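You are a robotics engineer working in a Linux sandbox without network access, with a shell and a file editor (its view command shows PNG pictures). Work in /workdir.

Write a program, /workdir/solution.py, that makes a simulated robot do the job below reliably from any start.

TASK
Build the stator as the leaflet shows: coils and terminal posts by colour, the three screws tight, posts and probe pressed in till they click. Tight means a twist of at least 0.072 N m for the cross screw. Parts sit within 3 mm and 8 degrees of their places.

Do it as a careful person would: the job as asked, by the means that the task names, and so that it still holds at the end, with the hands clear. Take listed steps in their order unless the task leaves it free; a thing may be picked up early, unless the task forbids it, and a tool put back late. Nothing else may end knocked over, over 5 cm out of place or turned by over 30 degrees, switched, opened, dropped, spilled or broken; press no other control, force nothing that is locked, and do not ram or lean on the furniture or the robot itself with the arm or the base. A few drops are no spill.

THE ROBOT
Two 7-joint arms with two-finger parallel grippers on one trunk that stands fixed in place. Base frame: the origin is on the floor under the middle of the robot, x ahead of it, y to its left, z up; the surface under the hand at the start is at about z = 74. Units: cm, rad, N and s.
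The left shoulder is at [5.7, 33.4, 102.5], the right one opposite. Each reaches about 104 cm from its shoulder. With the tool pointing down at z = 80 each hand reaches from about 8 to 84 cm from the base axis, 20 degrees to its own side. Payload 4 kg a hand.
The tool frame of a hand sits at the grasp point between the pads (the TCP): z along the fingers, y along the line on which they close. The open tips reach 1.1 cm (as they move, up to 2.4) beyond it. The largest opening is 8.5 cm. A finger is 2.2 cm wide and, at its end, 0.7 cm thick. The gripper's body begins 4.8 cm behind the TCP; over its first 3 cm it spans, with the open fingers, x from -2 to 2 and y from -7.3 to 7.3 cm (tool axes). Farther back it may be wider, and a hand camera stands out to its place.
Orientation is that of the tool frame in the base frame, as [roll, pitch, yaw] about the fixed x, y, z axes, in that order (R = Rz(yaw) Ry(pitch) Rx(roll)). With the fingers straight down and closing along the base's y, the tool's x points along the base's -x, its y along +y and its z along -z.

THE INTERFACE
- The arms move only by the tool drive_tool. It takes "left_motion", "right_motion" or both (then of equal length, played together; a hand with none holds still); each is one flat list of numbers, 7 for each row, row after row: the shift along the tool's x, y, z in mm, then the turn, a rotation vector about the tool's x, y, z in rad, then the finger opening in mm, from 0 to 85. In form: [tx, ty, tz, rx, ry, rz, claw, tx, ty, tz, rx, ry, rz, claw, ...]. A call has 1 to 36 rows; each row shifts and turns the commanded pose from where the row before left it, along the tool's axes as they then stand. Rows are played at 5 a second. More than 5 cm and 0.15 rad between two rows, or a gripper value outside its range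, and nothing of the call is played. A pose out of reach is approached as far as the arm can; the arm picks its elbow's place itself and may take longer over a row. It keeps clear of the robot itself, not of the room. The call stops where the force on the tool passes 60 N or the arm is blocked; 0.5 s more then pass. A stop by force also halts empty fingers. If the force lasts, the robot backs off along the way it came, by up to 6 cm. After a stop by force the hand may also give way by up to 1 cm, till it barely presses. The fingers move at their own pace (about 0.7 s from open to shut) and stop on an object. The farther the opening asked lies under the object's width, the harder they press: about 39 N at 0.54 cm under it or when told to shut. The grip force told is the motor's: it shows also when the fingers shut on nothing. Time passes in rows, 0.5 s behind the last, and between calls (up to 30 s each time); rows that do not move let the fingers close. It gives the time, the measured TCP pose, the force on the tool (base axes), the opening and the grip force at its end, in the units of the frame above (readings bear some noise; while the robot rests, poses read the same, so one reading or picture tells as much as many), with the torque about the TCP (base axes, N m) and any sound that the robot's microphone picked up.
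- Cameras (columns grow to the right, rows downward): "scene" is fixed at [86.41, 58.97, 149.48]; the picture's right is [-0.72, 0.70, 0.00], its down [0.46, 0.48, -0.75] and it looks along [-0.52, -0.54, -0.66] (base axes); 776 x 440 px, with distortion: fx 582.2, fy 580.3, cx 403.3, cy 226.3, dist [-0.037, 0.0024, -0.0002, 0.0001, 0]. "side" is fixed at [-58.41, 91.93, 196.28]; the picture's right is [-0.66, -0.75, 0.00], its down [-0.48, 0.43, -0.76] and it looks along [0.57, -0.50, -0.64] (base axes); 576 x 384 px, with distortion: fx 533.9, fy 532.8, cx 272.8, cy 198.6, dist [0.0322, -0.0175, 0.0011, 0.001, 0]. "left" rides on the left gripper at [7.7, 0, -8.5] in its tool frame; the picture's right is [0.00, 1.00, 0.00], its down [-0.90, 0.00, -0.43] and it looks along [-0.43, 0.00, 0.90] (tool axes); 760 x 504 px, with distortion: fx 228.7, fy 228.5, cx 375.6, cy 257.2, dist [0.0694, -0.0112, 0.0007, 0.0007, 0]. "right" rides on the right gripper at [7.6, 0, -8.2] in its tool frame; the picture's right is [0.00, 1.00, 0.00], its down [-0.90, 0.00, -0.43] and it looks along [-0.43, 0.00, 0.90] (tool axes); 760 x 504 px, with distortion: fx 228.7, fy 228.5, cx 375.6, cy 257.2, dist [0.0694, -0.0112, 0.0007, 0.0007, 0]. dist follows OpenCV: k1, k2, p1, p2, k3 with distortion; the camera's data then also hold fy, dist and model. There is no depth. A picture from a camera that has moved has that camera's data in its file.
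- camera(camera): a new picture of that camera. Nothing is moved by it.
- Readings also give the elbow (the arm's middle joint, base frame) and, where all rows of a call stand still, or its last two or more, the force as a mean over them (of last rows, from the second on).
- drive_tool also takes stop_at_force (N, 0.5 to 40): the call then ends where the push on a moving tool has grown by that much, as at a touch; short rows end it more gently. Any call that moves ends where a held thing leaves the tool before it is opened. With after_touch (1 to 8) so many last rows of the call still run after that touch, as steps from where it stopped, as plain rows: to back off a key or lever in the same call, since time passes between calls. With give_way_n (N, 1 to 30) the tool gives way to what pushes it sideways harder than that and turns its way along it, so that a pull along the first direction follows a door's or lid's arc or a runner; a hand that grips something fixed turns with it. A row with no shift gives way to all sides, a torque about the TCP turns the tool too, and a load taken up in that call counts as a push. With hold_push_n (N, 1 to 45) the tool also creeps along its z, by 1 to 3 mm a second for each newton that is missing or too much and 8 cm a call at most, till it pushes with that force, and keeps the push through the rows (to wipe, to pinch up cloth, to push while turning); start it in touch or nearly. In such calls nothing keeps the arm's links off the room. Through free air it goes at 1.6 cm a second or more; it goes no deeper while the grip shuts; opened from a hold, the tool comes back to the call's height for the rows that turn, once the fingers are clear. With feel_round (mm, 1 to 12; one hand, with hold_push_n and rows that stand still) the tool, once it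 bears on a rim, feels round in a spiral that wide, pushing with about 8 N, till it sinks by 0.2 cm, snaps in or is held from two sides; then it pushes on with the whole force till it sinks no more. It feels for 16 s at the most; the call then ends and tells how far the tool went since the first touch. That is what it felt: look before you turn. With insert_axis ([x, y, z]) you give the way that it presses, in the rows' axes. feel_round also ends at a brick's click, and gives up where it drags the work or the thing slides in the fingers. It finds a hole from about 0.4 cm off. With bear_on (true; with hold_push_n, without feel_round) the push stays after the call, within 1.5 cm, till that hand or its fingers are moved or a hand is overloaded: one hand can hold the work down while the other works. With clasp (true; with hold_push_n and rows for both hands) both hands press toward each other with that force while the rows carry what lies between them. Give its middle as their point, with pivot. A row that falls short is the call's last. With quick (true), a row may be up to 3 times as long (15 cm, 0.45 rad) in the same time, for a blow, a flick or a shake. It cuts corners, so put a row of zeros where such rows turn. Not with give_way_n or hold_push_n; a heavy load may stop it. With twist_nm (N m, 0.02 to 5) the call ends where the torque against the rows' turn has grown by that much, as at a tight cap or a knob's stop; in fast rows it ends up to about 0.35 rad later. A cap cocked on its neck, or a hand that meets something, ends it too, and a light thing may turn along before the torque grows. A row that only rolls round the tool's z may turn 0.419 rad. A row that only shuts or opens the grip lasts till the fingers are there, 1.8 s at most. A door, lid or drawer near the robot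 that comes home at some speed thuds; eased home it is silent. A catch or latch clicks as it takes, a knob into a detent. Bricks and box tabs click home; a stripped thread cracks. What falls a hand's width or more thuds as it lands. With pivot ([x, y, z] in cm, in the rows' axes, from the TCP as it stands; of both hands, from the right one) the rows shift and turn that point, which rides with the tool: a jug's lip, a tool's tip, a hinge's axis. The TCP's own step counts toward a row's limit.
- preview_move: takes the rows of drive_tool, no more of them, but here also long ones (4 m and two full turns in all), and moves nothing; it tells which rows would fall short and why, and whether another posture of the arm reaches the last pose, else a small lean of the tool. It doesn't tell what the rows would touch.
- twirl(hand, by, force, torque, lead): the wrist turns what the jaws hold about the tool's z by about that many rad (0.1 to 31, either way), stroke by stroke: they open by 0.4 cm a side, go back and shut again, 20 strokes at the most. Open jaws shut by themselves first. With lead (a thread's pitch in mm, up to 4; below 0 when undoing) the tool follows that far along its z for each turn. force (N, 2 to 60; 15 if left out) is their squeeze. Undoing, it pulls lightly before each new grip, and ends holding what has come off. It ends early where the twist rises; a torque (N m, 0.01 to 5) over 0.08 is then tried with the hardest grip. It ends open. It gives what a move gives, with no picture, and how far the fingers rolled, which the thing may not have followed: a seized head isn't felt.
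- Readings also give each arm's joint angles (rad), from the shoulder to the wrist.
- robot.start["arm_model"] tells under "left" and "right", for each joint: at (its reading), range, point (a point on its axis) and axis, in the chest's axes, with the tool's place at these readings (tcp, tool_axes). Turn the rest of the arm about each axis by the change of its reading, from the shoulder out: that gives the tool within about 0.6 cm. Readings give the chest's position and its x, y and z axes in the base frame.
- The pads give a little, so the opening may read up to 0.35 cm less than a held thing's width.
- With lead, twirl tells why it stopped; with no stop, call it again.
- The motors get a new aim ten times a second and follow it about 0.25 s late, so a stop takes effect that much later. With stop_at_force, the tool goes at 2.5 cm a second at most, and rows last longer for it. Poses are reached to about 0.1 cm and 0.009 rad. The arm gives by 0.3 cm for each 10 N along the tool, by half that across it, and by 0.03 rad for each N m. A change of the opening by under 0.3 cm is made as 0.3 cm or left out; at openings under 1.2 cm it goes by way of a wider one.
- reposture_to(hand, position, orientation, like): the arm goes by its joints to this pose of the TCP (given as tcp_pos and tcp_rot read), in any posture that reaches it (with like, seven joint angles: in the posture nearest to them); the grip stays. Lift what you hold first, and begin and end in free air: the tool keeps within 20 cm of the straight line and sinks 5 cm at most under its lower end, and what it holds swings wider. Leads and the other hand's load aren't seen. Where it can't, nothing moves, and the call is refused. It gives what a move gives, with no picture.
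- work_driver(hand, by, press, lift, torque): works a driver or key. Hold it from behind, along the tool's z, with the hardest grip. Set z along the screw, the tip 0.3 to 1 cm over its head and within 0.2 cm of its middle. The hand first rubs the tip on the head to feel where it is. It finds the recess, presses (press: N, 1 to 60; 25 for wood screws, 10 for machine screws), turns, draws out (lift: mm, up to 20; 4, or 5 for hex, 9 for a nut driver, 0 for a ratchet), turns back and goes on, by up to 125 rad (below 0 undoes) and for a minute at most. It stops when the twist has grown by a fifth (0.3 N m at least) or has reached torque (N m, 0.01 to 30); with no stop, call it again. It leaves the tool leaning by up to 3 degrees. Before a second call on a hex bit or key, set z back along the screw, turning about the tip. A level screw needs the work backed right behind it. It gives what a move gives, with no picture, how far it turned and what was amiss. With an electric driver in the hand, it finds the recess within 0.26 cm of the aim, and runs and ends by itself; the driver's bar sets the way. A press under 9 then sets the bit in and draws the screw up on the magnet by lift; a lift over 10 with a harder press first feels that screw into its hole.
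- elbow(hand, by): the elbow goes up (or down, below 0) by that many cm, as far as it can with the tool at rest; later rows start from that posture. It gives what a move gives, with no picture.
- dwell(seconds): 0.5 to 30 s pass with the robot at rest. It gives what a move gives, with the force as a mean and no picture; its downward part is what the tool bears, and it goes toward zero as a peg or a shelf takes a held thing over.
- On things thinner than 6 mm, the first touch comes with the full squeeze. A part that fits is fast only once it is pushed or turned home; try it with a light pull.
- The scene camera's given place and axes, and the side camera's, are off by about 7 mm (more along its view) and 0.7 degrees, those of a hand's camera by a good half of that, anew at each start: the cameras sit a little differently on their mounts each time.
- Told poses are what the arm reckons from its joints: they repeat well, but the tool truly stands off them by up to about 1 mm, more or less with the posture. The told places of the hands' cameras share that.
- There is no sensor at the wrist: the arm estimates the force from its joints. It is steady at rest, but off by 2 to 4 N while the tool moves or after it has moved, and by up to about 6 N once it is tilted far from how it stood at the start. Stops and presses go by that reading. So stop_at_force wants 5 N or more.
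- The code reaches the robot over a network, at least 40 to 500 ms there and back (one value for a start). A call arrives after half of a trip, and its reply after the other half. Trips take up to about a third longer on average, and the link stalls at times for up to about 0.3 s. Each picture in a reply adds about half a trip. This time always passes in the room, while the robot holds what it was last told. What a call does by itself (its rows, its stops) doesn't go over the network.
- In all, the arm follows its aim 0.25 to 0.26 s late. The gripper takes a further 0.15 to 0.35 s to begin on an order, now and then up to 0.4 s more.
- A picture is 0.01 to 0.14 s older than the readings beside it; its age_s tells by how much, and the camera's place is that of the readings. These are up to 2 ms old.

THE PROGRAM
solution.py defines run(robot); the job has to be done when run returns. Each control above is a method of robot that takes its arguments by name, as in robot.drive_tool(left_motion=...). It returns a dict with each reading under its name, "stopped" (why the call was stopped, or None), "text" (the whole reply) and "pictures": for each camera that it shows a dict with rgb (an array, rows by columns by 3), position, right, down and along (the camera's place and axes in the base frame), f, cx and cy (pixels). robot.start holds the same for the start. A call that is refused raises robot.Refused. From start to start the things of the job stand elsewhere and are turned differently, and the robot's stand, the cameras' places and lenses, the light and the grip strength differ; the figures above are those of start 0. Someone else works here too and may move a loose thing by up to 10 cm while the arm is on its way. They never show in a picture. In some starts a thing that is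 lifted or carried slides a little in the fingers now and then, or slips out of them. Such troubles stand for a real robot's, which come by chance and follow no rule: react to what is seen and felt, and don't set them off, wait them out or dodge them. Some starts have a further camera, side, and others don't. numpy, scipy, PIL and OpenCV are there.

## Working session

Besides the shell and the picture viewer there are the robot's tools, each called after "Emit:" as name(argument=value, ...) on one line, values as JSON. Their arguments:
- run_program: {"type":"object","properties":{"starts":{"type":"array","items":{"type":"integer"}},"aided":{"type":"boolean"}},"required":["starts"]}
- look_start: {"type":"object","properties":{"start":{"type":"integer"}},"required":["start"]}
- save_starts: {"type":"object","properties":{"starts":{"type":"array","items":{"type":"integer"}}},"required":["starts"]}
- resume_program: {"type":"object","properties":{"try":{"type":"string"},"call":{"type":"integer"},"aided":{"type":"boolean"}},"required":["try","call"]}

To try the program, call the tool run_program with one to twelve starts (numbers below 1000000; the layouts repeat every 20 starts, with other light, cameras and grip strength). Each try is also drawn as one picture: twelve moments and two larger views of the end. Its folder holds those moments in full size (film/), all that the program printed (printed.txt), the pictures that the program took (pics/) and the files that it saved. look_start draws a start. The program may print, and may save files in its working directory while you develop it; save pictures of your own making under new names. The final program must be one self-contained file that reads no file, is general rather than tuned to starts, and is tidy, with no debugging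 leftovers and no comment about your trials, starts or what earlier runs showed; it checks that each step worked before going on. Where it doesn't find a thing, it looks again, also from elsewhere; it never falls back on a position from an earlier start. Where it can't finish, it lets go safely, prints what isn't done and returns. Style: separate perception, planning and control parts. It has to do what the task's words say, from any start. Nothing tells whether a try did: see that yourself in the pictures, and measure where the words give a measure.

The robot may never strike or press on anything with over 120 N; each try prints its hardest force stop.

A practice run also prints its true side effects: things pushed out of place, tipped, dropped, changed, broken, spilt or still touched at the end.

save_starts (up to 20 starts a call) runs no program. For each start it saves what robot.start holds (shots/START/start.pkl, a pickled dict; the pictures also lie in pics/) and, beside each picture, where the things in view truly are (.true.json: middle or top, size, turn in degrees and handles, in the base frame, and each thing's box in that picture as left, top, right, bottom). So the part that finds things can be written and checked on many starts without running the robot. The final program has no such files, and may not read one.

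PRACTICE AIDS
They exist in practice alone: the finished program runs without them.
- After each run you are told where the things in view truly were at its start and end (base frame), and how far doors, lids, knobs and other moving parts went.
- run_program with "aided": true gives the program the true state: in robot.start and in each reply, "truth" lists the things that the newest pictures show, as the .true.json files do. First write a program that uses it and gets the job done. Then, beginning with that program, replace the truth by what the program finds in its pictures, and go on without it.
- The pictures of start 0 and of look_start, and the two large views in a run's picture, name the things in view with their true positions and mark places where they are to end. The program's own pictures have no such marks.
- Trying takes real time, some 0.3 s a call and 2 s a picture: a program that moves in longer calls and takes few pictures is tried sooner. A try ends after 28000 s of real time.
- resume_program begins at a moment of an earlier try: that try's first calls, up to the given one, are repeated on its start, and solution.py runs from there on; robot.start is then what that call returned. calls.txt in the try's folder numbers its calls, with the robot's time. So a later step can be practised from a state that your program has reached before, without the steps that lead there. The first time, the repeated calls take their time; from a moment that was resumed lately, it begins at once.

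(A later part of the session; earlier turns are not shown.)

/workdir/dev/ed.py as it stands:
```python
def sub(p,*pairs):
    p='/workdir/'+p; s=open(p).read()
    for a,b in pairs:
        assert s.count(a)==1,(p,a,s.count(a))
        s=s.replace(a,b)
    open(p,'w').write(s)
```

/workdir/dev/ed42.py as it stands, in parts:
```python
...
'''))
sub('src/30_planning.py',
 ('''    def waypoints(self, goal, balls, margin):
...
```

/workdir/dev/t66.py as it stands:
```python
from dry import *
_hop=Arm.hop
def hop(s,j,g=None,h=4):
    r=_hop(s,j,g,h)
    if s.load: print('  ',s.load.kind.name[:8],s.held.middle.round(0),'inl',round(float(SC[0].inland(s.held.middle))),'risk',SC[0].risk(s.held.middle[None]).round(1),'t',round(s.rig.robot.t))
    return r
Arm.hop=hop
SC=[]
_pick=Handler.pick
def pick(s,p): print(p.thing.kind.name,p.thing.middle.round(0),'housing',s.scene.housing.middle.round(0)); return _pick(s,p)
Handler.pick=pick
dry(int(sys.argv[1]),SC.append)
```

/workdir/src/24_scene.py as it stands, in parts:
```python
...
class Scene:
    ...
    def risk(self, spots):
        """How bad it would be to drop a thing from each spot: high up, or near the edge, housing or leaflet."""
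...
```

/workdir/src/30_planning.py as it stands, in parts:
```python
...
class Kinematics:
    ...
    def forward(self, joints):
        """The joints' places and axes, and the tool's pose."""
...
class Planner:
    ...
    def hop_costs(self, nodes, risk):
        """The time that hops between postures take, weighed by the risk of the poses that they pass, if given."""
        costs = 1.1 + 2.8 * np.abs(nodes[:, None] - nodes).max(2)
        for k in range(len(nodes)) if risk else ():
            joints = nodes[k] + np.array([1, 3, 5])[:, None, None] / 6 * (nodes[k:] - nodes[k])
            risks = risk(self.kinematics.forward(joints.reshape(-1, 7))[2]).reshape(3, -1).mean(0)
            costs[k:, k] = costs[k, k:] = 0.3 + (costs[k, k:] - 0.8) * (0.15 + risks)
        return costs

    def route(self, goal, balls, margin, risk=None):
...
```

```bash
cd /workdir/dev && export OMP_NUM_THREADS=1; cat /workdir/tmp/d1.txt | tail -1 | cut -c1-420; python - <<'E'
from ed import sub
sub('src/30_planning.py',('''        """The time that hops between postures take, weighed by the risk of the poses that they pass, if given."""
        costs = 1.1 + 2.8 * np.abs(nodes[:, None] - nodes).max(2)
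        for k in range(len(nodes)) if risk else ():
            joints = nodes[k] + np.array([1, 3, 5])[:, None, None] / 6 * (nodes[k:] - nodes[k])
            risks = risk(self.kinematics.forward(joints.reshape(-1, 7))[2]).reshape(3, -1).mean(0)
            costs[k:, k] = costs[k, k:] = 0.3 + (costs[k, k:] - 0.8) * (0.15 + risks)
        return costs
''','''        """What hops between postures cost: their time, or with a load their time and length weighed by risk."""
        times = 2.8 * np.abs(nodes[:, None] - nodes).max(2)
        if not risk:
            return 1.1 + times
        costs, places = np.zeros_like(times), self.kinematics.forward(nodes)[2][:, :3, 3]
        for k, node in enumerate(nodes):
            joints = node + np.array([1, 3, 5])[:, None, None] / 6 * (nodes[k:] - node)
            risks = risk(self.kinematics.forward(joints.reshape(-1, 7))[2]).reshape(3, -1).mean(0)
            lengths = np.linalg.norm(places[k:] - places[k], axis=1)
            costs[k:, k] = costs[k, k:] = 0.3 + (0.2 + times[k, k:] + 0.12 * lengths) * (0.15 + risks)
        return costs
'''))
E
(timeout 550 python dry.py 5 7 8 9 11 12 > /workdir/tmp/d1.txt 2>&1 &) ; timeout 500 python t66.py 4 | cut -c1-200 | head -32;  timeout 450 python dry.py 13 14 15 17 19| cut -c1-300; sleep 20; cat /workdir/tmp/d1.txt | cut -c1-300
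```

```text
1 sim 1214 cpu 63 ok redCL redCL lowCL lowCL lueCL lueCL ringL crewR crewR crewR DRVR <0> <0> <0> (down) luePR redPR lowPR (down) lowPR robeR
red coil [49. 35. 77.] housing [34.  9. 74.]
   red coil [49. 35. 80.] inl 29 risk [0.2] t 26
   red coil [37.  9. 86.] inl 19 risk [3.5] t 29
red coil [38. 28. 77.] housing [34.  9. 74.]
   red coil [46. 28. 80.] inl 28 risk [0.2] t 55
   red coil [38. 12. 86.] inl 20 risk [3.4] t 57
   red coil [31.  9. 86.] inl 13 risk [4.8] t 59
yellow coil [51. 12. 77.] housing [34.  9. 74.]
   yellow c [43. -4. 80.] inl 25 risk [0.2] t 82
   yellow c [32.  7. 86.] inl 14 risk [4.4] t 84
yellow coil [52. 20. 77.] housing [34.  9. 74.]
   yellow c [44. 28. 80.] inl 26 risk [0.2] t 104
   yellow c [36. 12. 86.] inl 18 risk [3.6] t 107
   yellow c [36. 12. 86.] inl 18 risk [3.7] t 108
blue coil [34. 36. 77.] housing [34.  9. 74.]
   blue coi [42. 28. 80.] inl 24 risk [0.2] t 128
   blue coi [42. 20. 86.] inl 24 risk [1.9] t 129
   blue coi [32. 12. 86.] inl 14 risk [4.4] t 131
blue coil [28. 23. 77.] housing [34.  9. 74.]
   blue coi [44. 23. 80.] inl 26 risk [0.2] t 162
   blue coi [52.  7. 80.] inl 34 risk [0.4] t 170
   blue coi [44.  7. 86.] inl 26 risk [2.4] t 172
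   blue coi [36.  6. 86.] inl 18 risk [3.8] t 173
ring [ 31. -20.  74.] housing [34.  9. 74.]
   ring [ 33. -17.  79.] inl 15 risk [0.1] t 202
   ring [ 34. -12.  77.] inl 16 risk [0.1] t 210
   ring [ 34. -20.  77.] inl 16 risk [0.1] t 212
   ring [34.  9. 89.] inl 16 risk [4.1] t 215
screw [ 53. -23.  74.] housing [34.  9. 74.]
   screw [ 52. -16.  78.] inl 34 risk [0.4] t 240
   screw [51. 22. 88.] inl 33 risk [1.3] t 248
   screw [43. 14. 84.] inl 25 risk [1.7] t 267
13 sim 1244 cpu 98 ok ('SHORT', 'left', array([ 42.,  34., 108.])) ('SHORT', 'left', array([ 42.,  34., 108.])) redCL redCL lowCL lowCL lueCL lueCR lueCR ('SHORT', 'right', array([24., 34., 87.])) ('SHORT', 'right', array([24., 34., 87.])) ('SHORT', 'right', array([24., 34., 87.])) ('SHORT', 'right'
14 sim 1333 cpu 84 ok redCL redCL lowCL lowCL lueCL lueCL ringL crewL crewL crewR DRVL (down) DRVL <0> <0> <0> (down) luePR (down) luePR redPR lowPR robeR DRVR (down)
15 sim 1260 cpu 49 ok redCR redCL lowCL lowCL lueCL lueCL ringL crewL crewR crewR DRVL <0> <0> <0> (down) luePR redPR lowPR robeR
17 sim 1238 cpu 53 ok redCL redCL lowCL lowCL lueCL lueCL ringL crewR crewR crewR DRVR <0> <0> <0> (down) luePR redPR lowPR robeR
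19 sim 1309 cpu 43 ok redCR redCL lowCL lowCL lueCL lueCL ringL crewR crewR crewL DRVR <2> <0> <0> (down) luePR redPR lowPR (down) lowPR robeR
5 sim 1308 cpu 107 ok redCL redCL lowCL lowCL lueCL lueCL ringL crewR crewL crewR (down) crewR DRVR <0> <0> <0> (down) luePR redPR (down) redPputting the sc7 sim 1249 cpu 95 ok redCL redCL lowCL lowCL lueCL lueCL ringL crewR crewL crewL DRVR <0> <0> <0> (down) luePR redPR (down) redPR lowPR robeR
8 sim 1284 cpu 58 ok redCR redCL lowCL lowCL lueCR lueCL ringL crewR crewL crewR DRVL <0> <0> <0> (down) luePR redPR lowPR robeR
9 sim 1276 cpu 46 ok redCL redCL lowCL lowCL lueCL lueCL ringL crewR crewR crewR (down) crewR DRVL <0> <0> <0> (down) luePR (down) luePR redPR lowPR robeR
11 sim 1266 cpu 50 ok redCL redCL lowCL lowCL lueCL lueCR ringR crewR crewR crewR DRVR <0> <0> <0> (down) luePR redPR lowPR robeR
12 sim 1214 cpu 47 ok redCL redCL lowCL lowCL lueCL lueCL ringL crewR crewR crewR DRVR <0> <0> <0> (down) luePR redPR lowPR robeR
```

```bash
cd /workdir; pgrep -af "dry.py|t66" ; cat tmp/d1.txt | cut -c1-700 | grep -v " ok " ; grep -n "putting the sc" tmp/d1.txt | cut -c150-900; sed -n '/def hop_costs/,$p' src/30_planning.py
```

```text
ng the sc7 sim 1249 cpu 95 ok redCL redCL lowCL lowCL lueCL lueCL ringL crewR crewL crewL DRVR <0> <0> <0> (down) luePR redPR (down) redPR lowPR robeR
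    def hop_costs(self, nodes, risk):
        """What hops between postures cost: their time, or with a load their time and length weighed by risk."""
        times = 2.8 * np.abs(nodes[:, None] - nodes).max(2)
        if not risk:
            return 1.1 + times
        costs, places = np.zeros_like(times), self.kinematics.forward(nodes)[2][:, :3, 3]
        for k, node in enumerate(nodes):
            joints = node + np.array([1, 3, 5])[:, None, None] / 6 * (nodes[k:] - node)
            risks = risk(self.kinematics.forward(joints.reshape(-1, 7))[2]).reshape(3, -1).mean(0)
            lengths = np.linalg.norm(places[k:] - places[k], axis=1)
            costs[k:, k] = costs[k, k:] = 0.3 + (0.2 + times[k, k:] + 0.12 * lengths) * (0.15 + risks)
        return costs

    def route(self, goal, balls, margin, risk=None):
        """Postures that lead to the goal posture by clear hops, or None. Hops are tested as they come in question."""
        stops = np.r_[self.detours(goal), self.lanes(goal)] if risk else self.detours(goal)
        room = self.surroundings.clearance(place_balls(self.kinematics.forward(np.r_[[goal], stops])[2], balls))
        nodes = np.r_[[self.joints, goal], stops[room[1:] > margin]]
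        costs, clear = self.hop_costs(nodes, risk), {}
        for _ in range(1500):
            following, path = dijkstra(costs, indices=1, return_predecessors=True)[1], [0]
            if following[0] < 0:
                break
            while path[-1] != 1:
                path.append(following[path[-1]])
            for hop in sorted(zip(path, path[1:]), key=min):
                clear[hop] = hop in clear or self.hop_is_clear(*nodes[list(hop)], balls, margin)
                if not clear[hop]:
                    costs[hop] = costs[hop[::-1]] = np.inf
                    break
            else:
                return nodes[path[1:]]
        return None
```

```bash
cd /workdir/dev && export OMP_NUM_THREADS=1; (timeout 400 python t66.py 18 > /workdir/tmp/d18.txt 2>&1 &) ; timeout 400 python t66.py 13 > /workdir/tmp/d13.txt 2>&1; sed -n '/^blue coil/,/^screw/p' /workdir/tmp/d13.txt | cut -c1-150 | head -30; tail -1 /workdir/tmp/d13.txt | cut -c1-900; while pgrep -f "t66.py 18" >/dev/null; do sleep 3; done;  sed -n '/^screwdriver/,$p' /workdir/tmp/d18.txt | cut -c1-600 | head -70
```

```text
blue coil [33. 48. 77.] housing [29.  4. 74.]
   blue coi [33. 24. 80.] inl 15 risk [0.2] t 133
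   blue coi [41. -0. 80.] inl 23 risk [0.4] t 136
   blue coi [41. -0. 86.] inl 23 risk [2.4] t 138
   blue coi [30.  1. 86.] inl 12 risk [5.1] t 140
blue coil [24. 34. 77.] housing [29.  4. 74.]
blue coil [24. 34. 77.] housing [29.  4. 74.]
   blue coi [41. 15. 79.] inl 23 risk [0.2] t 181
   blue coi [41.  7. 79.] inl 23 risk [0.3] t 183
   blue coi [33. -1. 86.] inl 15 risk [4.6] t 185
   blue coi [27. -5. 95.] inl 9 risk [5.7] t 192
   blue coi [28.  7. 86.] inl 10 risk [5.7] t 194
ring [ 28. -15.  74.] housing [29.  4. 74.]
   ring [ 28. -11.  81.] inl 10 risk [1.4] t 216
   ring [ 36. -22.  77.] inl 18 risk [0.1] t 223
   ring [29.  4. 89.] inl 11 risk [5.4] t 225
screw [ 48. -20.  75.] housing [29.  4. 74.]
13 sim 1244 cpu 86 ok ('SHORT', 'left', array([ 42.,  34., 108.])) ('SHORT', 'left', array([ 42.,  34., 108.])) redCL redCL lowCL lowCL lueCL lueCR lueCR ('SHORT', 'right', array([24., 34., 87.])) ('SHORT', 'right', array([24., 34., 87.])) ('SHORT', 'right', array([24., 34., 87.])) ('SHORT', 'right', array([24., 34., 87.])) ('SHORT', 'right', array([24., 34., 87.])) ('SHORT', 'right', array([24., 34., 87.])) ('SHORT', 'right', array([24., 34., 87.])) ('SHORT', 'right', array([24., 34., 87.])) ('SHORT', 'right', array([24., 34., 87.])) ('SHORT', 'right', array([24., 34., 87.])) ('SHORT', 'right', array([24., 34., 87.])) ('SHORT', 'right', array([24., 34., 87.])) ('SHORT', 'right', array([24., 34., 87.])) ('SHORT',
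screwdriver [ 45. -46.  76.] housing [ 57. -10.  74.]
   screwdri [ 44. -20.  78.] inl 11 risk [0.1] t 411
   screwdri [ 44. -12.  78.] inl 11 risk [0.2] t 412
   screwdri [46.  9. 78.] inl 13 risk [0.1] t 415
screwdriver [46.  9. 75.] housing [ 57. -10.  74.]
   screwdri [54. 17. 78.] inl 21 risk [0.1] t 445
   screwdri [58.  5. 97.] inl 25 risk [2.] t 449
   screwdri [ 64. -22.  93.] inl 31 risk [1.9] t 452
   screwdri [ 52. -13.  95.] inl 19 risk [3.7] t 481
   screwdri [ 56. -27.  87.] inl 23 risk [1.3] t 645
   screwdri [ 62. -14.  95.] inl 29 risk [3.1] t 654
   screwdri [ 56. -27.  87.] inl 23 risk [1.3] t 819
   screwdri [ 56. -27.  95.] inl 23 risk [1.5] t 827
   screwdri [58. -4. 95.] inl 25 risk [3.2] t 830
   screwdri [ 64. -22.  93.] inl 31 risk [1.9] t 994
   screwdri [ 60. -12.  95.] inl 27 risk [3.1] t 1015
   screwdri [50. 19. 78.] inl 17 risk [0.1] t 1020
   screwdri [52.  5. 78.] inl 19 risk [0.1] t 1022
blue post [ 57. -37.  75.] housing [ 57. -10.  74.]
   blue pos [ 65. -37.  78.] inl 32 risk [0.1] t 1050
   blue pos [57. 11. 78.] inl 24 risk [0.1] t 1053
   blue pos [64. 19. 91.] inl 30 risk [1.5] t 1058
   blue pos [58. 22. 93.] inl 25 risk [1.5] t 1060
   blue pos [ 57. -14.  87.] inl 24 risk [3.] t 1080
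red post [ 73. -45.  75.] housing [ 57. -10.  74.]
   red post [ 64. -44.  79.] inl 28 risk [0.1] t 1118
   red post [57. 11. 78.] inl 24 risk [0.1] t 1122
   red post [58. 22. 96.] inl 25 risk [1.6] t 1127
   red post [58. 22. 93.] inl 25 risk [1.5] t 1128
   red post [61. -8. 87.] inl 28 risk [2.9] t 1147
yellow post [ 71. -51.  75.] housing [ 57. -10.  74.]
   yellow p [63. 13. 78.] inl 30 risk [0.2] t 1185
   yellow p [58. 22. 96.] inl 25 risk [1.6] t 1190
   yellow p [58. 22. 93.] inl 25 risk [1.5] t 1192
   yellow p [54. -7. 87.] inl 21 risk [3.3] t 1210
probe [ 67. -59.  75.] housing [ 57. -10.  74.]
   probe [ 67. -59.  81.] inl 13 risk [0.4] t 1245
   probe [58. 22. 92.] inl 25 risk [1.5] t 1251
   probe [58. 14. 84.] inl 25 risk [0.9] t 1269
   probe [50. -2. 84.] inl 17 risk [2.1] t 1271
   probe [51. -9. 84.] inl 18 risk [2.4] t 1273
screwdriver [52.  5. 75.] housing [ 57. -10.  74.]
putting the screwdriver back: the right arm finds no way
screwdriver [50.  7. 75.] housing [ 57. -10.  74.]
putting the screwdriver back: the right arm finds no way
18 sim 1356 cpu 246 LEFT putting the screwdriver back redCR redCL lowCL lowCL lueCL lueCL ringL crewR crewR crewR DRVR (down) DRVL <0> <0> <0> (down) luePR redPR lowPR robeR DRVR ('SETBACK', 'putting the screwdriver back', Setback('the right arm finds no way')) (down) DRVR ('SETBACK', 'putting the screwdriver back', Setback('the right arm finds no way')) (down)
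```

```bash
cd /workdir; ls; wc -l src/*
```

```text
dev
log.txt
pics
runs
shots
solution.py
src
start0
tmp
   262 src/10_common.py
   364 src/20_views.py
   302 src/22_shapes.py
   471 src/24_scene.py
   266 src/30_planning.py
   271 src/32_tasks.py
   247 src/40_control.py
   143 src/42_lookout.py
   259 src/44_handler.py
   352 src/50_job.py
  2937 total
```

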